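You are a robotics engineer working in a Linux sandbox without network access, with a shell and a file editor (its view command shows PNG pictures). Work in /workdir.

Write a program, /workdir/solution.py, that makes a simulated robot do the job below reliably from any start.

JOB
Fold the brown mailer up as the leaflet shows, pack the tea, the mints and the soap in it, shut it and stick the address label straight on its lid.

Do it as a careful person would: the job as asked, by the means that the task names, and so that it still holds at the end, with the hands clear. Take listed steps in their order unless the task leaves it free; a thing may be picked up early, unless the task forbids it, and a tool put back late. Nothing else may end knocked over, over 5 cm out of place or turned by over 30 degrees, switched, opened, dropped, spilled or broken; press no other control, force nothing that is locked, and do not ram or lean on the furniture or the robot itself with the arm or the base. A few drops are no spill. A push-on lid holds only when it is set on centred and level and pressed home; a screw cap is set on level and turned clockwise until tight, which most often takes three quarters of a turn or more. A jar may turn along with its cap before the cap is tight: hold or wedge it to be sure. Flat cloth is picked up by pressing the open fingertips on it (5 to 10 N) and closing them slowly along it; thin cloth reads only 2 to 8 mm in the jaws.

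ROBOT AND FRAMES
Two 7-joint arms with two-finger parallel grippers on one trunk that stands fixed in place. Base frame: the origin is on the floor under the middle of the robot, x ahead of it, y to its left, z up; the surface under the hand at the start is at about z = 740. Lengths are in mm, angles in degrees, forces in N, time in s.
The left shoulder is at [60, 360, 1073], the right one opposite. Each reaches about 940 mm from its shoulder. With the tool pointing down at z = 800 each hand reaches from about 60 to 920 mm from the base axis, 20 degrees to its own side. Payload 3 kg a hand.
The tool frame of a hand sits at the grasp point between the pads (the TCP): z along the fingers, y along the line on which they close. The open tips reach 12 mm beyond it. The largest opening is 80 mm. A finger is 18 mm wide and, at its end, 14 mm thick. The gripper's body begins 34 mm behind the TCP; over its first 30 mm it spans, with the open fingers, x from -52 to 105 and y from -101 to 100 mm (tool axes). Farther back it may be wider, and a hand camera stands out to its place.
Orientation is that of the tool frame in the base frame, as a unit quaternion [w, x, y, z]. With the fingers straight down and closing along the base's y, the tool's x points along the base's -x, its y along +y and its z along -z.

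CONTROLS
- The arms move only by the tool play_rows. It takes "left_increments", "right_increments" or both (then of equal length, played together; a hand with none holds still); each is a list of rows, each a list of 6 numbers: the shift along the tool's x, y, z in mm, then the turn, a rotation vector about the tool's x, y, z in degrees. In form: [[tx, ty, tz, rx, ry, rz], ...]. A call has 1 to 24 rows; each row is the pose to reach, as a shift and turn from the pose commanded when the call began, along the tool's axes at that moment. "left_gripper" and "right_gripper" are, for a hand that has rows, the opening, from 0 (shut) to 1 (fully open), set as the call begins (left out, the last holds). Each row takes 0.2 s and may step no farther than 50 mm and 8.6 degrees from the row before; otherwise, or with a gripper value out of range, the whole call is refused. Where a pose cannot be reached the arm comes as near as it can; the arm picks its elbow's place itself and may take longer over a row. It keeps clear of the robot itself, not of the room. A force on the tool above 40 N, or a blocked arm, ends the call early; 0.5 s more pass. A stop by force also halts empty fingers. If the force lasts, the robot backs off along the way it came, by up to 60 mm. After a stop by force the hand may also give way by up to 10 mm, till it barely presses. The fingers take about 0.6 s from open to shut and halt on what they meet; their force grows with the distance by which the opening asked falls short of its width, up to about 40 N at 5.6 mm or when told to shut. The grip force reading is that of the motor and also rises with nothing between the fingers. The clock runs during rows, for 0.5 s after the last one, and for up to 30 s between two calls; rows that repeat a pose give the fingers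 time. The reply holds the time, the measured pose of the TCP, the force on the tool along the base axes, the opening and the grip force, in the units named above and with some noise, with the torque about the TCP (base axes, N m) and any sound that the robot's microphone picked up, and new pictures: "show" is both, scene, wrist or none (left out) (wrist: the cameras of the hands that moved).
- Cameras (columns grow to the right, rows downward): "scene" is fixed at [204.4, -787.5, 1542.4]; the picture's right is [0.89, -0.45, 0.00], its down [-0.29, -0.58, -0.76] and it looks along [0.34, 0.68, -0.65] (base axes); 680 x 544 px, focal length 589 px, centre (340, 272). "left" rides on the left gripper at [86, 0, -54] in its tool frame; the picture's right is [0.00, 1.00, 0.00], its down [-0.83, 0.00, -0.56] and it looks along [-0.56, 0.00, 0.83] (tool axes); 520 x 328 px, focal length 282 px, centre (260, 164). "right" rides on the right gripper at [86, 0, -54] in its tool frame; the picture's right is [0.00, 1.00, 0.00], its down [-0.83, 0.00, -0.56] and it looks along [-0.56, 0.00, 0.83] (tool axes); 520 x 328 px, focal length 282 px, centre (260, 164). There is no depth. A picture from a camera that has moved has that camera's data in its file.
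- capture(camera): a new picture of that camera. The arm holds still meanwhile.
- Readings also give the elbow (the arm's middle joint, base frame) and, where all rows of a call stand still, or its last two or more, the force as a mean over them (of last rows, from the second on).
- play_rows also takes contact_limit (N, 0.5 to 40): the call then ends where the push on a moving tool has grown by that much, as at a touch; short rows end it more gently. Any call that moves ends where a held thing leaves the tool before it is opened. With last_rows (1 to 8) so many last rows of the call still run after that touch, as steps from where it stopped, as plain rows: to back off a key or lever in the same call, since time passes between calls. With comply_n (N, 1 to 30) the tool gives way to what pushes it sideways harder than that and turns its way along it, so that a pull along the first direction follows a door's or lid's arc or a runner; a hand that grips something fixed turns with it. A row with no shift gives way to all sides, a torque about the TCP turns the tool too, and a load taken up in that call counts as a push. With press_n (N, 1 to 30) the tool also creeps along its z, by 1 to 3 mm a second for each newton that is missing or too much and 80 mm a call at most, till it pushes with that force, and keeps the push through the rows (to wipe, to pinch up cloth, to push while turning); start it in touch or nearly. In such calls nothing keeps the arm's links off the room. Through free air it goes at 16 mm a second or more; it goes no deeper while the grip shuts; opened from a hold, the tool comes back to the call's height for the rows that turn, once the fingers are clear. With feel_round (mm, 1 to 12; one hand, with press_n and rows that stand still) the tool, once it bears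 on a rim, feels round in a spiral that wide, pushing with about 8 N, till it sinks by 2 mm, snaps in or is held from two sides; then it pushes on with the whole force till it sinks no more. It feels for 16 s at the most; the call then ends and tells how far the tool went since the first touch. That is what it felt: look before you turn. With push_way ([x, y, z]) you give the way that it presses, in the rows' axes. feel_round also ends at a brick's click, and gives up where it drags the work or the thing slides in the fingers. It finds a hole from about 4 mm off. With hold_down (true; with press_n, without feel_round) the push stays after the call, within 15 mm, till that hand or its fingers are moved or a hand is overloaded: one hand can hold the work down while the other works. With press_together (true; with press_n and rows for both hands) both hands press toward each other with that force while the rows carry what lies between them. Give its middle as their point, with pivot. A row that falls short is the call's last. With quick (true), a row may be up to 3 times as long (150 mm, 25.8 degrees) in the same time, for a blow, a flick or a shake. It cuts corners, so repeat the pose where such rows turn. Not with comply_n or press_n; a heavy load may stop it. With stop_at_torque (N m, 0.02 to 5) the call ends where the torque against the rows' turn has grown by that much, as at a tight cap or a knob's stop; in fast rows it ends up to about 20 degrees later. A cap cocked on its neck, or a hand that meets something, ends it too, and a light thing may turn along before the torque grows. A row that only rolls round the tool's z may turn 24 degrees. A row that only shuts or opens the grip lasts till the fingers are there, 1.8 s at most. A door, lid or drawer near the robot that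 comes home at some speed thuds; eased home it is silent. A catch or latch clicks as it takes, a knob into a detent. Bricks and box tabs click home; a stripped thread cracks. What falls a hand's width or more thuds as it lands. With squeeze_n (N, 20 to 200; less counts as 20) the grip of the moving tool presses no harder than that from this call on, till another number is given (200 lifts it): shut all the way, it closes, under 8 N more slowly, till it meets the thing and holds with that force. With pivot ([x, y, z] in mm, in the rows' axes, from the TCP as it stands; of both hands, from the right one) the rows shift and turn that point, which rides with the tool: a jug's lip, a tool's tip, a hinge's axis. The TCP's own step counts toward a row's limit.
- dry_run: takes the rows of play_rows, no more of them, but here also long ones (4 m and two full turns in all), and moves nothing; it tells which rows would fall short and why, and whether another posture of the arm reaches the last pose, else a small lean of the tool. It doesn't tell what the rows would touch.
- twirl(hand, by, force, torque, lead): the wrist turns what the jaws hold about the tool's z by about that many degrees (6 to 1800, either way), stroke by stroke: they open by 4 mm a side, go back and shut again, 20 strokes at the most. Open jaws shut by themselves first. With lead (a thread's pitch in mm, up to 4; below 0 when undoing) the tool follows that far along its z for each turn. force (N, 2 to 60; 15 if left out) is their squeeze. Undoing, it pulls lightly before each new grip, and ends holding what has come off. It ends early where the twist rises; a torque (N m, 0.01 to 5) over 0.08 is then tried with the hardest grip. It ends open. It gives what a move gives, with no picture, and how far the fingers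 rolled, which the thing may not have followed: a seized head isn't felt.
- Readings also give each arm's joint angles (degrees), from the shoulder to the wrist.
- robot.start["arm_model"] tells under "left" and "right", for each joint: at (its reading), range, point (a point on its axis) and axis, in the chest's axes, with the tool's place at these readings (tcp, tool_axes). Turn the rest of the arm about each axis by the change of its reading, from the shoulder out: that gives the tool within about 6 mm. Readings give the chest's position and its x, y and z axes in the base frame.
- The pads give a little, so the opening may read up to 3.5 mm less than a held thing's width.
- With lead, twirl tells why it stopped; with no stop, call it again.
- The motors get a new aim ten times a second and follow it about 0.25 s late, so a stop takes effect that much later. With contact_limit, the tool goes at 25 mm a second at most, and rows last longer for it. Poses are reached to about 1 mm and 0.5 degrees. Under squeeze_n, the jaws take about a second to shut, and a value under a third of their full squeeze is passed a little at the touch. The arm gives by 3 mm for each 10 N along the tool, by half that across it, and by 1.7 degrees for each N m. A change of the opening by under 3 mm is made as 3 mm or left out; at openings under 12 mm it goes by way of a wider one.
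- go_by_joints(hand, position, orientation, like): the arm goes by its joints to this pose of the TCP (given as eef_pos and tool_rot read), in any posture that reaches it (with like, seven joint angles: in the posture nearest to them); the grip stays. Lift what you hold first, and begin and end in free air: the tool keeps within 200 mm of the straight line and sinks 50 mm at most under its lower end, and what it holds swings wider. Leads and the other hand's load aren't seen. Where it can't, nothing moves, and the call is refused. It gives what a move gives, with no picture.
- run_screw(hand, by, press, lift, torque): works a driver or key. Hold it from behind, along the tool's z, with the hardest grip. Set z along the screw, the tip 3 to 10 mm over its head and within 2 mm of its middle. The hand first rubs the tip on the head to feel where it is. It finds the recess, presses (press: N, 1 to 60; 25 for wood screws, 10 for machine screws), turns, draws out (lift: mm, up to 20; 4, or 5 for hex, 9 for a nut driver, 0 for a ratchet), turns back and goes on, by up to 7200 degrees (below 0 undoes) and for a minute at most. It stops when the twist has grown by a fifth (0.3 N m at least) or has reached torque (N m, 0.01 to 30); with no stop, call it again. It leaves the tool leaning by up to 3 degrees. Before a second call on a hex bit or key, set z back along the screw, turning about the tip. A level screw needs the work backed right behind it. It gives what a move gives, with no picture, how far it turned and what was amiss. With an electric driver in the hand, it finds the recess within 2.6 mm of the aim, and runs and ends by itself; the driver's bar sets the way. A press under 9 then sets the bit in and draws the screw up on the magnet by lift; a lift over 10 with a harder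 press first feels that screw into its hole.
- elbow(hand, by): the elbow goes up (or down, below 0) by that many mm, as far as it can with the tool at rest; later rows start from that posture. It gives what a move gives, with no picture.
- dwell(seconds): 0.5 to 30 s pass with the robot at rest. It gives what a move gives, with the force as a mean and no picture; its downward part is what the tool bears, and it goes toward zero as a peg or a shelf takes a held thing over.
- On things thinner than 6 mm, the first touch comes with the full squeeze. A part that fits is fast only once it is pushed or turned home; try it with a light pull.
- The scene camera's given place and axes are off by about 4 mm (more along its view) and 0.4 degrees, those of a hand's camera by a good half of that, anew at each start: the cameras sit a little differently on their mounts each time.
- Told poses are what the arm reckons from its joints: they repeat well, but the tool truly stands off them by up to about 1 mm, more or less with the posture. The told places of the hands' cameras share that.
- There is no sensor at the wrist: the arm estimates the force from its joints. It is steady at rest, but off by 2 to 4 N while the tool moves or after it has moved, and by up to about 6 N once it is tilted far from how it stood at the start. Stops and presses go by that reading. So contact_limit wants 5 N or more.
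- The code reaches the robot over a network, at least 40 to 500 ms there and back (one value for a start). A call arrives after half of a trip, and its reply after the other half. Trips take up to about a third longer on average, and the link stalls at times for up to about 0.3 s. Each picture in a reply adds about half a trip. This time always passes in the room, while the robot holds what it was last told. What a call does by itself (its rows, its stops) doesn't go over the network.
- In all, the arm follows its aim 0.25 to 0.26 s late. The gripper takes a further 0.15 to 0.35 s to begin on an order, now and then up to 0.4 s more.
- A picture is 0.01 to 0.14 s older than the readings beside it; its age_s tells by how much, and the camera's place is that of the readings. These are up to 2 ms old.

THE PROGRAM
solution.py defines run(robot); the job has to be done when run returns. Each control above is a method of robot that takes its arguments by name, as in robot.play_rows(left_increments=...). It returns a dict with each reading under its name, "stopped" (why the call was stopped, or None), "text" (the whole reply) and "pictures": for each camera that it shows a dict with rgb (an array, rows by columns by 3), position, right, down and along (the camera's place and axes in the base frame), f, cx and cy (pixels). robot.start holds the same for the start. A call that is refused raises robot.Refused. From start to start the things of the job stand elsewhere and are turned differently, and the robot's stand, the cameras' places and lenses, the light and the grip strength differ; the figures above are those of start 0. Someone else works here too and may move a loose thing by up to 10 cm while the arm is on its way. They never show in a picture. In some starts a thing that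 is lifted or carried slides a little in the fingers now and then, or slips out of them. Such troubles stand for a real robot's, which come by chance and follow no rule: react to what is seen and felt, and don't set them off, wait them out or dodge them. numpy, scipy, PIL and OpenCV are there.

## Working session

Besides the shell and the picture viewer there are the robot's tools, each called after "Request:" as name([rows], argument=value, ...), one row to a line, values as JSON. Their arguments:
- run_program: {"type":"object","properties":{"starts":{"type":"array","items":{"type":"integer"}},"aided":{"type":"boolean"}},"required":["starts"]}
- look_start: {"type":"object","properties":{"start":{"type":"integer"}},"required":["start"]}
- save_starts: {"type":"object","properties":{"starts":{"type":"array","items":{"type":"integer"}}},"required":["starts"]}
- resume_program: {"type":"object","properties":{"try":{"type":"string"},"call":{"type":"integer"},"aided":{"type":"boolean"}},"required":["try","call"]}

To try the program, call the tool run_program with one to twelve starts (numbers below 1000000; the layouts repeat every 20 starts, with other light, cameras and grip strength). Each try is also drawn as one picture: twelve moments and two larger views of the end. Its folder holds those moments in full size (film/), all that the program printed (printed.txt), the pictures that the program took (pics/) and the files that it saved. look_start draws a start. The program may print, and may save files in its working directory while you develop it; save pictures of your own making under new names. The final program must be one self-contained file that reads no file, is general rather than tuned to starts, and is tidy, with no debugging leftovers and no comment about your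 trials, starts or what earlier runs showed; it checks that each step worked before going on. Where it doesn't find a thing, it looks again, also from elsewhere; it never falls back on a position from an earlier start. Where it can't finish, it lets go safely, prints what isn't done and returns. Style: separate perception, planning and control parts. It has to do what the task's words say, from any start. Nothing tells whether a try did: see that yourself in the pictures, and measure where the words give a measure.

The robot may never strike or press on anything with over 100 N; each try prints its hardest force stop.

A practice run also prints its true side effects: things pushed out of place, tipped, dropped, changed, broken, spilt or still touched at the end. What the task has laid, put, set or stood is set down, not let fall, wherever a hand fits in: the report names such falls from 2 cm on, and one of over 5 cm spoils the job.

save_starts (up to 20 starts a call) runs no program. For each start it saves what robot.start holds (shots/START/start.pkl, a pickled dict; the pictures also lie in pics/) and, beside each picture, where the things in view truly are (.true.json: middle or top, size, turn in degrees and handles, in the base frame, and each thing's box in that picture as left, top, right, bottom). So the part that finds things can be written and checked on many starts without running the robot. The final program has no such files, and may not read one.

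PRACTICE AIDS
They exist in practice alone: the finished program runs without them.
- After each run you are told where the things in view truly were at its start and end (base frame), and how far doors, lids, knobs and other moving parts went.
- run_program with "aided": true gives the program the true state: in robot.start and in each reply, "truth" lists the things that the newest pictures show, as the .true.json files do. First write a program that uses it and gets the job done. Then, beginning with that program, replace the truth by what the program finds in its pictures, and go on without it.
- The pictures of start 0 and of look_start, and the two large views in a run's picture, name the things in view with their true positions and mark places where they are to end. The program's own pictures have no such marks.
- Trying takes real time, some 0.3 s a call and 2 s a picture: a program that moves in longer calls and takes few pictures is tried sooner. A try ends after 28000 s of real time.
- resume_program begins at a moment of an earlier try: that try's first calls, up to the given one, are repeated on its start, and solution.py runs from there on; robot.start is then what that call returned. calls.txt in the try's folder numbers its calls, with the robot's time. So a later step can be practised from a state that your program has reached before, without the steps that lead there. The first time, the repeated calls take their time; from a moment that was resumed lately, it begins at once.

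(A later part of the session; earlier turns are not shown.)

```bash
cd /workdir && cat src/30_perception.py
```

```text
# ======================================================================================
# Perception
# ======================================================================================

# Colours as (ln red/green, ln blue/green), counted from that of the table in the same picture.
TABLE_CHROMA = vec(-0.25, -0.09)
CHROMAS = {'table': (0, 0), 'card': (0.41, -0.13), 'grey': (0.22, 0.15), 'tea': (-0.42, -0.12),
           'mints': (-0.28, 0.55), 'soap': (0.68, 0.32)}
# How far a camera may sit from its told place: shift, then turn, in its own axes.
MOUNT_SPREAD = vec(2.5, 2.5, 4, 0.25, 0.25, 0.25)
# The share of a hand camera's rows, from the top, that never shows its own fingers.
FINGER_FREE = 0.73
# Edges are measured in pixels as they would be from this distance, however near the camera is.
FIT_DISTANCE = 450

Fit = namedtuple('Fit', 'thing edges share doubt')


def filled(mask):
    """Each patch of the mask made convex, so that print leaves no holes in it."""
    solid = cv2.medianBlur(mask.astype(np.uint8), 3)
    outlines = cv2.findContours(cv2.morphologyEx(solid, cv2.MORPH_CLOSE, np.ones((5, 5))), cv2.RETR_EXTERNAL, cv2.CHAIN_APPROX_SIMPLE)[0]
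    for outline in outlines:
        cv2.fillConvexPoly(solid, cv2.convexHull(outline), 1)
    return solid > 0


class View:
    """One picture, sorted into colours. mounts holds the corrections to the cameras' told places."""

    def __init__(self, camera, picture, mounts):
        self.camera, self.mounts = camera, mounts
        self.told = pose(picture['position'], np.array([picture[axis] for axis in ('right', 'down', 'along')]).T)
        self.focal, self.centre = picture['f'], vec(picture['cx'], picture['cy']) - 0.5
        rgb = cv2.GaussianBlur(np.asarray(picture['rgb'], np.float32), (0, 0), 0.7) + 2
        self.shape = rgb.shape[:2]
        chroma = np.log(rgb[..., ::2] / rgb[..., 1:2])
        table, level = TABLE_CHROMA, 120
        for reach in (0.14, 0.1, 0.07):
            near = np.linalg.norm(chroma[::3, ::3] - table, axis=-1) < reach
            if near.mean() > 0.02:
                table, level = np.median(chroma[::3, ::3][near], 0), np.median(rgb[::3, ::3, 1][near])
        self.chroma, self.light = chroma - table.astype(np.float32), rgb[..., 1] / np.float32(level)
        nearest = np.argmin([((self.chroma - colour) ** 2).sum(-1) for colour in CHROMAS.values()], 0)
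        self.colours = {name: (nearest == i) & (self.light > 0.15) for i, name in enumerate(CHROMAS)}
        grey = nearest == list(CHROMAS).index('grey')
        grey[int(FINGER_FREE * len(grey)):] = False
        self.colours.update(grey=grey & (self.light > 0.75), dark=grey & (self.light < 0.75), white=grey & (self.light > 1.05))
        for name in ITEM_SIZES:
            self.colours[name] = filled(self.colours[name])
            self.colours['table'] &= ~self.colours[name]

    def confine(self, room):
        """Drops the card's colour where it shows the floor or the leaflet's drawings."""
        points = self.on_level(np.indices(self.shape)[::-1].reshape(2, -1).T, TABLE)
        self.colours['card'] &= ((room.inland(points) > 10) & (room.read(room.leaflet_map, points) > 0)).reshape(self.shape)
        return self

    def frame(self, mount=None):
        mount = self.mounts[self.camera] if mount is None else mount
        return self.told @ pose(mount[:3], rot_vec(mount[3:]))

    def project(self, points, mount=None):
        local = moved(np.linalg.inv(self.frame(mount)), points)
        return self.centre + self.focal * local[..., :2] / np.maximum(local[..., 2:], 1)

    def on_level(self, pixels, height):
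        frame = self.frame()
        rays = lifted((pixels - self.centre) / self.focal, 1) @ frame[:3, :3].T
        return frame[:3, 3] + rays * (height - frame[2, 3]) / np.minimum(rays[:, 2:], -1e-3)

    def holds(self, pixels):
        return ((pixels >= 0) & (pixels <= (self.shape[1] - 1, self.shape[0] - 1))).all(-1)

    def read(self, image, pixels):
        """The image at the nearest pixels; 0 outside the picture."""
        inside = self.holds(pixels)
        index = np.where(inside[..., None], pixels + 0.5, 0).astype(int)
        return image[index[..., 1], index[..., 0]] * inside

    def contrast(self, colour):
        """An image that is about 1 on the colour and 0 on what it is told from."""
        if colour == 'white':
            return self.light
        if colour in ITEM_SIZES:
            return self.colours[colour].astype(np.float32)
        way = np.array(CHROMAS[colour], np.float32)
        return self.chroma @ (way / (way @ way))

    def ground(self, colour):
        """Where the picture shows what a thing of this colour stands out from."""
        if colour == 'white':
            return self.colours['table'] | self.colours['card'] | self.colours['dark']
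        return self.colours['table'] | (self.colours['card'] & (colour in ITEM_SIZES))

    def evidence(self, colour):
        return self.colours[colour].astype(np.int8) - self.ground(colour)

    def silhouette(self, thing, colour):
        mask = np.zeros(self.shape, np.uint8)
        for name, frame in thing.frames().items():
            part = thing.parts[name]
            if part.colour == colour:
                low, high = (self.project(moved(frame, lifted(part.outline, z))) for z in (part.low, part.high))
                walls = np.stack([low, np.roll(low, 1, 0), np.roll(high, 1, 0), high], 1)
                for face in (low, high, *walls):
                    cv2.fillPoly(mask, [np.round(face.clip(-9999, 9999) * 16).astype(np.int32)], 1, shift=4)
        return mask


def best_place(thing, views, around, yaws):
    """Coarse search for the place at which the thing's slabs, with their middle near a point, fall on their own colours."""
    frames, spots = thing.local_frames(), {}
    spacing = math.sqrt(sum(cv2.contourArea(part.outline.astype(np.float32)) for part in thing.parts.values()) / 250)
    for name, part in thing.parts.items():
        axes = [np.arange(low + (high - low) % spacing / 2, high, spacing) for low, high in zip(part.outline.min(0), part.outline.max(0))]
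        inner = [p for p in itertools.product(*axes) if cv2.pointPolygonTest(part.outline.astype(np.float32), p, False) > 0]
        heights = np.resize((part.high, part.low), len(inner))
        spots.setdefault(part.colour, []).extend(moved(frames[name], np.c_[np.reshape(inner, (-1, 2)), heights]))
    middle = np.vstack(list(spots.values())).mean(0) * (1, 1, 0)
    evidence = [(view, spots[colour] - middle, view.evidence(colour)) for view in views for colour in spots]
    steps = np.linspace(-1, 1, 9)
    centre, reach, turn = around[:2], 3.5 * spacing, yaws[1] - yaws[0]
    for _ in range(3):
        shifts = lifted(centre + reach * np.array(list(itertools.product(steps, steps))), TABLE)
        scores = np.array([sum(view.read(image, view.project(shifts[:, None] + points @ rot_z(yaw).T)).sum(1)
                               for view, points, image in evidence) for yaw in yaws])
        row, column = np.unravel_index(scores.argmax(), scores.shape)
        centre, yaw = shifts[column, :2], yaws[row]
        reach, yaws, turn = reach / 2.5, yaw + turn * steps, turn / 2.5
    return vec(*centre - (rot_z(yaw) @ middle)[:2], wrapped(yaw))


def best_angle(thing, views, hinge):
    """The hinge's angle at which the mailer's silhouette explains the pictures best; in doubt, the one it has."""
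    evidence = [view.evidence('card') for view in views]

    def score(angle):
        guess = thing.like(angles={hinge: angle})
        return (sum(int(image[view.silhouette(guess, 'card') > 0].sum()) for view, image in zip(views, evidence))
                - abs(angle - thing.angles.get(hinge, 0)) / 2)
    coarse = max(range(-6, 127, 12), key=score)
    return float(max(range(coarse - 9, coarse + 10, 3), key=score))


def match_edges(thing, view, colour, reach):
    """Where the picture shows the silhouette's edges: (part, its points, normals, pixels found) for each part."""
    mask, contrast = view.silhouette(thing, colour), view.contrast(colour)
    offsets = np.arange(-reach - 2.5, reach + 2.6, 0.5)
    matches = []
    for name, frame in thing.frames().items():
        part = thing.parts[name]
        if part.colour != colour:
            continue
        flat, direction = along_outline(part.outline, 4)
        low, high = (view.project(moved(frame, lifted(flat, z))) for z in (part.low, part.high))
        tangent = view.project(moved(frame, lifted(flat + direction, part.high))) - high
        zoom = max(1, FIT_DISTANCE / np.linalg.norm(moved(frame, (*flat.mean(0), part.high)) - view.told[:3, 3]))
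        normal = zoom * tangent[:, ::-1] * (1, -1) / (np.linalg.norm(tangent, axis=1, keepdims=True) + 1e-9)
        for way in (normal, -normal):
            upper = ((high - low) * way).sum(1) >= 0
            pixel = np.where(upper[:, None], high, low)
            line = pixel[:, None] + offsets[:, None] * way[:, None]
            free = view.holds(line).all(1) & (view.read(mask, pixel + 2 * way) + view.read(mask, pixel + 4 * way) == 0)
            free &= view.read(mask, pixel - 3 * way) > 0
            if not free.any():
                continue
            line = line[free].astype(np.float32)
            profile = cv2.remap(contrast, line[..., 0], line[..., 1], cv2.INTER_LINEAR)
            own, ground = view.read(view.colours[colour], line), view.read(view.ground(colour), line)
            drop = np.where(own[:, :-10] & ground[:, 10:], profile[:, 3:-7] - profile[:, 7:-3], 0)
            around = drop.argmax(1)[:, None] + np.arange(11)
            window = np.take_along_axis(profile, around, 1)
            inner, outer = window[:, :2].mean(1, keepdims=True), window[:, -2:].mean(1, keepdims=True)
            cover = ((window - outer) / np.maximum(inner - outer, 0.1)).clip(0, 1).sum(1)
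            offset = offsets[around[:, 0]] + 0.5 * (cover - 0.5)
            clear = drop.max(1) > 0.2
            wrong = ~clear & (own.all(1) | ground.all(1))
            points = np.c_[flat, np.where(upper, part.high, part.low)][free]
            found = pixel[free] + np.where(clear, offset, np.nan)[:, None] * way[free]
            matches.append((name, points[clear | wrong], way[free][clear | wrong] / zoom ** 2, found[clear | wrong]))
    return matches


def fit_edges(thing, views, colour, hinges=(), calibrate=False):
    """Refines the thing's place and named hinges, and the cameras' mounts if asked, by its edges.

    edges counts the points of its edges in plain sight, share is the part of them that lie where the result
    has them, and doubt is how far the thing could be off, in mm.
    """
    mounts = views[0].mounts
    cameras = sorted({view.camera for view in views}) if calibrate else []
    own = 3 + len(hinges)
    values = np.r_[thing.place, [thing.angles.get(name, 0) for name in hinges], *[mounts[c] for c in cameras]]
    expected = np.r_[values[:own], np.zeros(6 * len(cameras))]
    spread = np.r_[50, 50, 30, [15] * len(hinges), np.tile(MOUNT_SPREAD, len(cameras))]

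    def guess(values):
        return thing.like(values[:3], zip(hinges, values[3:own]))

    def misses(values, matches):
        frames, tried = guess(values).frames(), dict(zip(cameras, values[own:].reshape(-1, 6)))
        return np.concatenate([[]] + [((view.project(moved(frames[name], points), tried.get(view.camera)) - found) * way).sum(1)
                                      for view, (name, points, way, found) in matches])

    for reach, tolerance in ((9, 5), (6, 2.5), (3, 1.2), (2, 0.8), (2, 0.8)):
        matches = [(view, match) for view in views for match in match_edges(guess(values), view, colour, reach)]
        miss = misses(values, matches)
        seen = ~np.isnan(miss)
        slopes = np.array([misses(values + step, matches) - miss for step in 0.01 * np.eye(len(values))]).T[seen] / 0.01
        change = np.zeros(len(values))
        for _ in range(4):
            weight = 0.25 / (1 + ((miss[seen] + slopes @ change) / tolerance) ** 2) ** 2
            information = slopes.T * weight @ slopes + np.diag(spread ** -2.0)
            change = -np.linalg.solve(information, slopes.T * weight @ miss[seen] + (values - expected) / spread ** 2)
        values = values + change
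        mounts.update(zip(cameras, values[own:].reshape(-1, 6)))
    size = np.ptp(thing.outline_points()[:, :2], axis=0).max() / 2
    doubt = np.sqrt(np.diag(np.linalg.inv(information))[:3]) * (1, 1, math.radians(size))
    return Fit(guess(values), len(miss), np.sum(abs(miss) < 1.5) / max(len(miss), 20), doubt.max())


def from_above_map(views, images, height):
    """The sum of the views' images, laid over CELLS on a level above the table."""
    points = lifted(CELLS.reshape(-1, 2), TABLE + height)
    return sum(view.read(image, view.project(points)).astype(int) for view, image in zip(views, images)).reshape(CELLS.shape[:2])


def patches(mask, least_area):
    """The cells of each solid patch in a mask over CELLS, the largest first."""
    mask = cv2.morphologyEx(mask.astype(np.uint8), cv2.MORPH_CLOSE, np.ones((3, 3)))
    count, labels, stats, _ = cv2.connectedComponentsWithStats(cv2.morphologyEx(mask, cv2.MORPH_OPEN, np.ones((3, 3))))
    areas = stats[:, cv2.CC_STAT_AREA] * CELL ** 2
    return [labels == i for i in sorted(range(1, count), key=lambda i: -areas[i]) if areas[i] > least_area]


def hull_of(masks):
    hull = np.zeros(CELLS.shape[:2], np.uint8)
    if masks:
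        cv2.fillConvexPoly(hull, cv2.convexHull(np.argwhere(np.any(masks, 0))[:, ::-1].astype(np.int32)), 1)
    return hull > 0


def read_room(views):
    """The table is what shows its colour; the leaflet is the largest pale patch that hides it from every view."""
    bare, pale = (from_above_map(views, [view.colours[colour] for view in views], 0) > 0 for colour in ('table', 'grey'))
    table = hull_of(patches(bare, 10000))
    return Room(table, hull_of(patches(pale & table & ~bare, 10000)[:1]))


def trusted(fit):
    return fit is not None and fit.share > 0.6 and fit.doubt < 2


def search(thing, views, colour, room, yaws=np.arange(-180, 180, 10)):
    """Looks for the thing all over the table; gives the best fit, or None."""
    frames = thing.local_frames()
    height = np.mean([moved(frames[name], (*part.outline.mean(0), part.high))[2]
                      for name, part in thing.parts.items() if part.colour == colour])
    votes = from_above_map(views, [view.evidence(colour) for view in views], height)
    fits = [fit_edges(thing.like(best_place(thing, views, CELLS[patch].mean(0), yaws)), views, colour)
            for patch in patches((votes > 0) & (room.inland_map > -30) & (room.leaflet_map > 20), 800)[:2]]
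    return max(fits, key=lambda fit: fit.share, default=None)


def refound(thing, views, colour, room):
    """The thing where it was, else wherever it now is; None if the views don't show it."""
    fit = fit_edges(thing, views, colour) if thing.place is not None else None
    fit = fit if trusted(fit) else search(thing, views, colour, room)
    return fit.thing if trusted(fit) else None


def read_hinges(mailer, views, hinges):
    for _ in range(2):
        for hinge in hinges:
            mailer = mailer.like(angles={hinge: best_angle(mailer, views, hinge)})
        mailer = fit_edges(mailer, views, 'card').thing
    return fit_edges(mailer, views, 'card', hinges)


def read_mailer(shapes, views, room, hinges):
    """The mailer in whichever of the shapes fits best, with the named hinges measured; None if none fits."""
    fits = [read_hinges(shape, views, hinges) for shape in shapes]
    if max(fit.share for fit in fits) < 0.85:
        found = [search(shape, views, 'card', room, shape.place[2] + np.arange(-60, 61, 10)) for shape in shapes]
        fits += [read_hinges(fit.thing, views, hinges) for fit in found if fit]
    best = max(fits, key=lambda fit: fit.share)
    return best.thing if trusted(best) else None


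def lies_inside(name, mailer, views):
    """Whether the item's colour shows on a level within the open box."""
    points = moved(mailer.frame, lifted(np.mgrid[-92:93:4, -56:57:4].reshape(2, -1).T, CARD + ITEM_SIZES[name][2]))
    return max(view.read(view.colours[name], view.project(points)).sum() for view in views) * 16 > 600


def label_shows(label, views):
    """Whether one of the views shows the label where it is thought to be."""
    part = label.parts['label']
    points = moved(label.frame, lifted(part.outline.mean(0) + np.mgrid[-26:27:4, -36:37:4].reshape(2, -1).T, part.high))
    return max(view.read(view.colours['white'], view.project(points)).mean() for view in views) > 0.4


class Eyes:
    def __init__(self, robot):
        self.robot = robot
        self.mounts = {hand: np.zeros(6) for hand in HANDS}

    def view(self, hand):
        return View(hand, self.robot.capture(camera=hand)['pictures'][hand], self.mounts)
```

```bash
cd /workdir && cat src/40_arm.py src/50_moves.py
```

```text
# ======================================================================================
# Planning: the arms
# ======================================================================================

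# The right arm as (length, offset, quarter twists) of its links and tool; the left arm mirrors it.
LINKS = [(0, 333, 0), (0, 0, -1), (0, 316, 1), (82.5, 0, 1), (-82.5, 384, -1), (0, 0, 1), (88, 0, 1), (0, 207, 0)]
JOINT_SIGN = vec(1, 1, 1, -1, 1, -1, 1)
JOINT_ZERO = vec(0, 0, 0, 0, 0, 180, 45)
JOINT_LOW = vec(-120, -70, -130, 30, -164, -33, -209)
JOINT_HIGH = vec(130, 99, 130, 174, 164, 179, 119)
TOOL_TURN = 135
ARM_FOOT = vec(60, -360, 740)
SHOULDER = ARM_FOOT + (0, 0, 333)
MIRROR = np.diag([1.0, -1, 1, 1])
# Balls that cover an arm: link (7 is the tool), centre in the link's frame, radius.
BALLS = np.array(
    [(2, 0, 0, z, 62) for z in (-220, -145, -70)] + [(3, 0, 0, z, 62) for z in (-50, 50)]
    + [(4, 0, 0, z, 60) for z in (-290, -215)] + [(4, 0, 82, z, 34) for z in (-160, -115, -70)]
    + [(4, 0, 75, 0, 52), (6, 40, 40, 82, 30)] + [(5, 0, 0, z, 52) for z in (-65, 5)]
    + [(6, 0, 0, z, 48) for z in (-40, 10, 60)]
    + [(7, 0, y, z, 27) for y in (-80, -40, 0, 40, 80) for z in (-58, -95)]
    + [(7, 90, 0, -63, 19), (7, 55, 0, -82, 12), (7, -36, 0, -63, 24)]
    + [(7, 0, side * y, z, 13) for side in SIDES for y, z in ((12, 1), (44, 1), (56, -22))], float)
RADII = BALLS[:, 4]
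UPPER_ARM, ON_LINKS, ON_HAND = BALLS[:, 0] < 4, BALLS[:, 0] < 6, BALLS[:, 0] == 7


def link_frames(joints):
    """Frames (3 x 4) of the right arm's links and tool, for any stack of postures."""
    angles = [*np.moveaxis(np.radians(JOINT_SIGN * joints + JOINT_ZERO), -1, 0)[..., None], math.radians(TOOL_TURN)]
    frames = np.empty((*joints.shape[:-1], 8, 3, 4))
    x, y, z, origin = *np.eye(3), ARM_FOOT
    for i, (length, offset, twist) in enumerate(LINKS):
        if twist:
            y, z = twist * z, -twist * y
        origin = origin + length * x + offset * z
        c, s = np.cos(angles[i]), np.sin(angles[i])
        x, y = c * x + s * y, c * y - s * x
        for column, values in enumerate((x, y, z, origin)):
            frames[..., i, :, column] = values
    return frames


def as_right(hand, poses):
    return poses if hand == 'right' else MIRROR @ poses @ MIRROR


def tool_pose(hand, joints):
    return as_right(hand, np.vstack([link_frames(joints)[7], (0, 0, 0, 1)]))


def arm_balls(hand, joints):
    frames = link_frames(joints)[..., BALLS[:, 0].astype(int), :, :]
    centres = np.einsum('...bij,bj->...bi', frames, lifted(BALLS[:, 1:4], 1))
    return centres if hand == 'right' else centres * (1, -1, 1)


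def ball_gaps(balls_a, balls_b, radii_a=RADII, radii_b=RADII):
    squares = (balls_a ** 2).sum(-1)[..., None] + (balls_b ** 2).sum(-1)[..., None, :]
    return np.sqrt(abs(squares - 2 * balls_a @ balls_b.swapaxes(-1, -2))) - radii_a[:, None] - radii_b


def postures_at(goals, spacing):
    """The right arm's postures at the tool's poses, for a row of angles of its last joint: (pose index, joints)."""
    def dot(a, b):
        return (a * b).sum(-1, keepdims=True)

    def shoulder_from_wrist(elbow):
        return 82.5 - 82.5 * np.cos(elbow) - 316 * np.sin(elbow), 82.5 * np.sin(elbow) - 316 * np.cos(elbow) - 384

    last = np.arange(JOINT_LOW[6] + spacing / 2, JOINT_HIGH[6], spacing) + JOINT_ZERO[6]
    q7, wrist_way, shoulder_way = np.array(list(itertools.product(np.radians(last), SIDES, SIDES))).T[..., None]
    tool_x, tool_y, tool_z, point = np.moveaxis(goals[:, None, :3], -1, 0)
    turn = q7 + math.radians(TOOL_TURN)
    x6, y6 = np.cos(turn) * tool_x - np.sin(turn) * tool_y, -tool_z
    reach = SHOULDER - point + 207 * tool_z + 88 * x6
    elbows = np.radians(np.linspace(-178, -28, 300))
    q4 = np.interp(np.sqrt(dot(reach, reach)), np.hypot(*shoulder_from_wrist(elbows)), elbows, np.nan, np.nan)
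    across, along = shoulder_from_wrist(q4)
    share = along / np.hypot(dot(reach, x6), dot(reach, y6))
    q6 = np.arctan2(dot(reach, x6), dot(reach, y6)) + wrist_way * np.arccos(np.where(abs(share) <= 1, share, np.nan))
    x5, y4 = np.cos(q6) * x6 - np.sin(q6) * y6, np.sin(q6) * x6 + np.cos(q6) * y6
    x4 = (reach - along * y4) / across
    q5 = np.arctan2(-dot(x5, np.cross(x4, y4)), dot(x5, x4))
    x3, z3 = np.cos(q4) * x4 - np.sin(q4) * y4, np.sin(q4) * x4 + np.cos(q4) * y4
    q1 = np.arctan2(shoulder_way * z3[..., 1:2], shoulder_way * z3[..., :1])
    q2 = shoulder_way * np.arccos(z3[..., 2:].clip(-1, 1))
    q3 = np.arctan2(shoulder_way * np.cross(z3, x3)[..., 2:], -shoulder_way * x3[..., 2:])
    angles = np.degrees(np.concatenate(np.broadcast_arrays(q1, q2, q3, q4, q5, q6, q7), -1))
    joints = JOINT_LOW + (JOINT_SIGN * (angles - JOINT_ZERO) - JOINT_LOW) % 360
    valid = (joints < JOINT_HIGH).all(-1)
    return np.nonzero(valid)[0], joints[valid]


def followed(joints, goals):
    """The postures that the right arm takes for nearby poses: it moves its joints as little as it can."""
    for _ in range(2):
        frames = link_frames(joints)
        tool, axes = frames[:, 7], frames[:, :7, :, 2] * JOINT_SIGN[:, None]
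        miss = np.c_[(goals[:, :3, 3] - tool[..., 3]) / 1000, np.cross(tool[..., :3], goals[:, :3, :3], axis=1).sum(2) / 2]
        effect = np.concatenate([np.cross(axes, tool[:, None, :, 3] - frames[:, :7, :, 3]) / 1000, axes], 2)
        change = effect @ np.linalg.solve(effect.swapaxes(1, 2) @ effect + 1e-6 * np.eye(6), miss[..., None])
        joints = joints + np.degrees(change[..., 0])
    return joints


def joint_tracks(hand, paths, spacing):
    """The ways in which an arm can follow each of the paths: (path index, joints along it, degrees to spare)."""
    paths = as_right(hand, paths)
    index, joints = postures_at(paths[:, 0], spacing)
    tracks = np.repeat(joints[:, None], paths.shape[1], 1)
    spare, alive = np.full(len(index), 25.0), np.arange(len(index))
    for k in range(paths.shape[1]):
        before = tracks[alive, max(k - 1, 0)]
        tracks[alive, k] = joints = followed(before, paths[index[alive], k])
        margins = np.c_[joints - JOINT_LOW, JOINT_HIGH - joints, 40 - 1.2 * abs(joints - before), spare[alive]]
        spare[alive] = margins.min(1)
        alive = alive[spare[alive] > 1]
    return index[alive], tracks[alive], spare[alive]
# ======================================================================================
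# Planning: the hands' paths
#
# They are given in the frame of the thing that is worked on, for the mailer's side at +x and
# its end at +y; a Leg mirrors them to the others.
# ======================================================================================

TIP, FINGER_HALF, FINGER_THICK = 12.2, 8.8, 14.2
DOWN = np.diag([-1.0, 1, -1])
MAILER = Mailer(mailer_parts())
SQUARE = 88.0
EAR_SPOT = vec(EAR_HINGE + 46, -HALF_DEPTH - 43, MID)
EAR_PAD = vec(0, 0, 3.6)
SIDE_LEAN, SIDE_OPENING = 66, 45
STRADDLE = 56
LID_TOP = 66.5
LABEL_PLACE = pose((19, 0, 0))
LABEL_LEAN, PICK_LEANS = 55, (55, 45, 35)
# Where the things go in the box: x, the hand's roll, the height of its fingertips.
SLOTS = {'tea': (-49, -12, 17), 'mints': (52, 12, 14), 'soap': (2.5, 0, 26)}
ITEM_LEAN, ITEM_DEPTH, ITEM_HOVER = 12, 13, 110


def facing(direction, lean=0):
    """Fingers down with the camera toward the direction; a lean swings the fingertips that way."""
    return rot_z(direction + 180) @ rot_y(lean) @ DOWN


def hand_at(point, axes, spot=(0, 0, TIP)):
    """The pose that brings a spot of the hand to the point."""
    return pose(point - axes @ spot, axes)


def pressing(point, direction, lean):
    """The lowest edge of the leaning fingertips on the point."""
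    return hand_at(point, facing(direction, lean), (-math.copysign(FINGER_HALF, lean), 0, TIP))


def from_above(hand_pose, height):
    return [raised(hand_pose, height), hand_pose]


def on_its_back(back, front):
    return MAILER.like(angles={**dict.fromkeys(EARS, 90), 'back': back, 'front': front}, lies_on='back').local_frames()


# ---- Ears and wings: the outer pad of the open hand takes the flap over to lie flat, and it springs back to upright.

def at_flap(hinge, y, angle, radius, roll, lift=0):
    c, s = cos_sin(angle)
    point = (hinge + radius * c + MID * s, y, radius * s + MID - MID * c + lift)
    return hand_at(point, rot_y(roll) @ facing(90), (0, 40, TIP))


def at_ear(angle, beyond, roll=2.5, lift=0):
    return at_flap(EAR_HINGE, 92, angle, EAR_LENGTH + beyond, roll, lift)


def at_wing(angle, beyond, roll, lift=0):
    return at_flap(WING_HINGE, 195, angle, WING_LENGTH + beyond, roll, lift)


def ear_lift(beyond, lift):
    """The pad, pressed against the flat ear's edge, takes it up by friction."""
    return [at_ear(angle, beyond, np.interp(angle, (10, 45), (2.5, 30)), lift)
            for angle in (0, 1, 2, 4, 6, 8, *range(10, 56, 3))]


def flap_over(at, last_roll, last_lift):
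    """The finger goes under a flap that stands a little up, takes it over, and lets it come back."""
    over = [at(angle, *from_table([(8, -5, 25, 0), (30, -8, 35, 0), (50, -10, 35, 0), (110, -10, last_roll, 0),
                                   (150, -10 + last_lift, last_roll, 0),
                                   (176, -10 + 1.7 * last_lift, last_roll, last_lift)], angle))
            for angle in (11, 16, 22, *range(30, 173, 8), 176)]
    return [at(7.5, 1, 25), at(7.5, -4, 25)] + over + [at(angle, -10, last_roll) for angle in range(164, 69, -12)]


BASE_HOLD = pressing((-52, -3, CARD), -90, -25)
EAR_START = at_ear(0, 6)
EAR_RELEASE = [at_ear(55, 9, 30), at_ear(40, 9, 30), at_ear(25, 9, 28), at_ear(8, 9, 25)]
EAR_OVER = flap_over(at_ear, 3, 0)
WING_START = at_wing(7.5, 12, 25)
WING_LIFT = [at_wing(7.5, -4, 25)] + [at_wing(angle, *from_table([(8, -5, 30, 8), (25, -7, 30, 26), (45, -10, 30, 26)], angle))
                                      for angle in range(8, 61, 6)]
WING_RELEASE = [at_wing(56, 14, 30, 26), at_wing(35, 14, 30, 20), at_wing(8, 14, 25)]
WING_OVER = flap_over(at_wing, 18, 3)
RIDGE_HOLD = pressing((-40, HALF_DEPTH + 12, 126.3), -90, -20)
RIDGE_TILT = [turned_about(vec(0, 60, 0), rot_x(angle)) @ RIDGE_HOLD for angle in range(10)]


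# ---- Front and back wall: a hand on a front ear swings the base up till the mailer lies on its back.

def ear_pinch(back, front, lean, spot=EAR_SPOT):
    return hand_at(moved(on_its_back(back, front)['ear', 1, -1], spot), facing(-90, lean), EAR_PAD)


def swing(folds, least=(0, 0)):
    """The pinching hand by the sum of the two walls' angles, with walls that already stand at the least angles."""
    table = [(0, 0, 0, 0), (25, 25, 0, -5), (50, 50, 0, -10), (80, 75, 5, -12), (96, 80, 16, -12), (140, 85, 55, 30),
             (2 * SQUARE, SQUARE, SQUARE, 65)]
    return [ear_pinch(*np.maximum(from_table(table, fold), (*least, -90))) for fold in folds]


def swing_held(least):
    return swing([0, *range(1, 16, 2), *range(18, 51, 4), *range(54, 97, 3)], least)


def swing_free(least):
    return [raised(hand_pose, -4) for hand_pose in swing(range(100, 177, 4), least)]


def swing_leave(pinch):
    return [backed(pinch, 60), pose((70, 60, 110)) @ pinch]


BACK_HOLD = pressing((-30, 105, CARD), -90, 46)
BACK_LEAVE = [pose(shift) @ BACK_HOLD for shift in ((0, 10, 15), (0, 50, 50), (-60, 80, 100))]
ROOF_HOLD = hand_at(moved(on_its_back(SQUARE, SQUARE)['front'], (-25, -HALF_DEPTH - 26.5, 0)),
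                    rot_x(180 - 2 * SQUARE) @ facing(180, -20), (FINGER_HALF, 0, TIP))


# ---- Side walls: the inner finger swings the wall round and rolls its lining in; then the jaws squeeze both.

def at_side(out, along, height, lean):
    return hand_at((SIDE_HINGE + out, HALF_DEPTH + along, height), facing(-90, lean),
                   (0, (SIDE_OPENING + FINGER_THICK) / 2, TIP))


def side_fold():
    def swinging(angle, height=96, lean=0):
        c, s = cos_sin(angle)
        off = MID + FINGER_HALF * c + FINGER_THICK / 2 * s
        return at_side(116 * c + off * s, 116 * s - off * c - height * cos_sin(SQUARE)[0], height, lean)

    def rolling(angle):
        c, s = cos_sin(angle)
        radius, off = 52 - angle / 18, MID + FINGER_THICK / 2 * c + 3.7 * s
        return at_side(off * c - (radius + 2) * s, 63 + (5 + off) * s + radius * c, 62, SIDE_LEAN)

    upright = ((84, 96, 10), (86, 96, 30), (88, 96, 50), (89, 90, SIDE_LEAN), (90, 62, SIDE_LEAN))
    return ([swinging(angle) for angle in range(0, 81, 8)] + [swinging(*row) for row in upright]
            + [rolling(angle) for angle in range(0, 91, 9)]
            + [at_side(3 - SIDE_OPENING - FINGER_THICK / 2, along, 62, SIDE_LEAN) for along in (66, 60, 54, 48, 42, 39)])


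def over_side(opening, twist=0, along=39, height=62):
    """The jaws on both sides of a side wall, the outer pad on it."""
    out = MID + 17 * max(0, cos_sin(twist)[1])
    return hand_at((SIDE_HINGE + out, HALF_DEPTH + along, height), rot_z(twist) @ facing(-90, SIDE_LEAN),
                   (0, -opening / 2, TIP))


SIDE_START = at_side(116, -26, 96, 0)
SIDE_FOLD = side_fold()
SIDE_SQUEEZE = [(33, over_side(34)), (23, over_side(24, 4)), (0, over_side(18, 6))]
SIDE_LOCK = [over_side(13, -14), over_side(10), over_side(11, 9)]
WALL_PINCH = over_side(9.7, along=48, height=95)
BACK_CREASE = vec(0, HALF_DEPTH, MID)
UPRIGHT_SHIFT = 110
UPRIGHTING = [raised(WALL_PINCH, 15)] + [
    pose((0, UPRIGHT_SHIFT * angle / 90, lift)) @ turned_about(BACK_CREASE, rot_x(angle)) @ WALL_PINCH
    for angle, lift in [(angle, 25) for angle in range(10, 91, 10)] + [(90, 6)]]
UPRIGHT_PINCH = turned_about(BACK_CREASE, rot_x(90)) @ WALL_PINCH


# ---- Sliding the mailer: (hand's pose, opening) for the ways to hold it; with no opening the hand presses on it.

def holds(mailer):
    frames = mailer.local_frames()
    locked = [side for side in SIDES if mailer.locked(side)]
    if mailer.shut:
        return [(pressing((0, 0, LID_TOP), direction, -25), None) for direction in (0, 90, 180, 270)]
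    if locked and mailer.lies_on == 'base':
        return [(hand_at((side * 100, -38, 50), facing(-90, -20)), 36) for side in locked]
    if locked:
        return [(hand_at((side * 96, 95, 105), facing(direction)), 80) for side in locked for direction in (0, 180)]
    pinches = [(hand_at(moved(frames[ear], EAR_SPOT * (ear[1], -ear[2], 1)), facing(direction), EAR_PAD), 50)
               for ear in EARS if mailer.stands(ear) and frames[ear][1, 1] > 0.98 for direction in (90, -90)]
    return pinches or [(pressing((0, 90, CARD), direction, -25), None) for direction in (0, 90, 180, 270)]


# ---- Packing.

def item_grasp(name):
    return hand_at((0, 0, ITEM_SIZES[name][2] - ITEM_DEPTH), facing(180, -ITEM_LEAN))


def item_way_in(name):
    x, roll, height = SLOTS[name]
    release = hand_at((x, -8, height), rot_y(-roll) @ facing(-90, -ITEM_LEAN))
    return [pose((0, -50, 170)) @ release, backed(release, 70), backed(release, 10), release]


# ---- Shutting: a pinch on the tuck bends it and the lid; then the open hand straddles both and leads the tuck in.

def on_tuck(lid, tuck, radius, off=0):
    """A point of the tuck, with the lid bent forward from upright and the tuck from the lid."""
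    (c, s), (c2, s2) = cos_sin(lid), cos_sin(lid + tuck)
    return vec(0, HALF_DEPTH - LID_LENGTH * s - radius * s2 + off * c2, MID + WALL_HEIGHT + LID_LENGTH * c + radius * c2 + off * s2)


def on_lid(lid, radius, off):
    c, s = cos_sin(lid)
    return vec(0, HALF_DEPTH - radius * s + off * c, MID + WALL_HEIGHT + radius * c + off * s)


def tuck_pinch(lid, tuck, sink):
    return pose(on_tuck(lid, tuck, 50) - (0, 0, sink), rot_x(lid + tuck) @ facing(0))


def straddling(lid, tuck):
    """The front pad on the tuck, the rear finger just over the lid."""
    point = on_tuck(lid, tuck, 41, MID)
    under = 4 - (point - on_lid(lid, 0, 0)) @ vec(0, *cos_sin(lid))
    tilt = max(lid - 90 + math.degrees(math.asin(min(under / STRADDLE, 1))), 0)
    return hand_at(point, rot_x(tilt) @ facing(0), (0, STRADDLE / 2, TIP))


def lid_press(lid, radius, tilt, sink):
    return hand_at(on_lid(lid, radius, MID - sink), rot_x(tilt) @ facing(0), (0, -STRADDLE / 2, TIP))


BACKSTOP = hand_at((0, 63, 60), facing(-90, 72), (FINGER_HALF, 0, TIP))
BACKSTOP_WAY = [pose((0, 40, 120)) @ BACKSTOP, pose((0, 15, 0)) @ BACKSTOP, BACKSTOP]
TUCK_BEND = ([tuck_pinch(min(6, tuck / 5), tuck, min(3, tuck / 3)) for tuck in range(0, 93, 4)]
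             + [tuck_pinch(lid, np.interp(lid, (6, 16, 50), (88, 72, 38)), 3) for lid in range(6, 51, 2)]
             + [tuck_pinch(lid, *from_table([(22, 46, 0), (46, 42, 3)], lid)) for lid in range(46, 21, -4)])
TUCK_IN = [straddling(*row) for row in ((22, 43), (26, 55), (31, 67), (37, 79), (43, 90), (50, 100), (56, 108),
                                        (60, 112), (63, 112), (66, 111))]
LID_DOWN = [lid_press(*row) for row in ((67, 70, 26, 2), (69, 73, 16, 3), (71, 76, 0, 4), (75, 78, -5, 5),
                                        (80, 79, -5, 5), (85, 80, -5, 5), (90, 80, -5, 5))]


# ---- The label: it hangs from its near end, is laid far end first, and is pressed on along its length.

def label_hold(x, y, height, lean=LABEL_LEAN):
    return hand_at((x, y, height), rot_x(lean) @ facing(180))


def label_pick(lean):
    """In the feeder's frame, as the next."""
    return [label_hold(0, y - LABEL_AHEAD, height, lean) for y, height in ((-75, 160), (-60, 80), (-29, 80))]


def label_peel(lean):
    return [label_hold(0, y - LABEL_AHEAD, height, lean) for y, height in ((-26, 90), (-20, 105), (-10, 125), (-10, 200))]


def label_laying():
    """From the spot under the middle of the label's place, as the rest."""
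    return [label_hold(0, -14, 220), label_hold(0, -14, 125)] + [
        label_hold(0, LABEL_SIZE[1] / 2 - math.sqrt((73.2 + over / 30) ** 2 - over ** 2), LID_TOP + over)
        for over in (49, 44, 38, 32, 26, 20)]


def label_press(y):
    return pressing((0, y, LID_TOP), 90, -20)


LABEL_PRESS_WAY = [pose((0, 40, 140)) @ label_press(20), label_press(20)]
```

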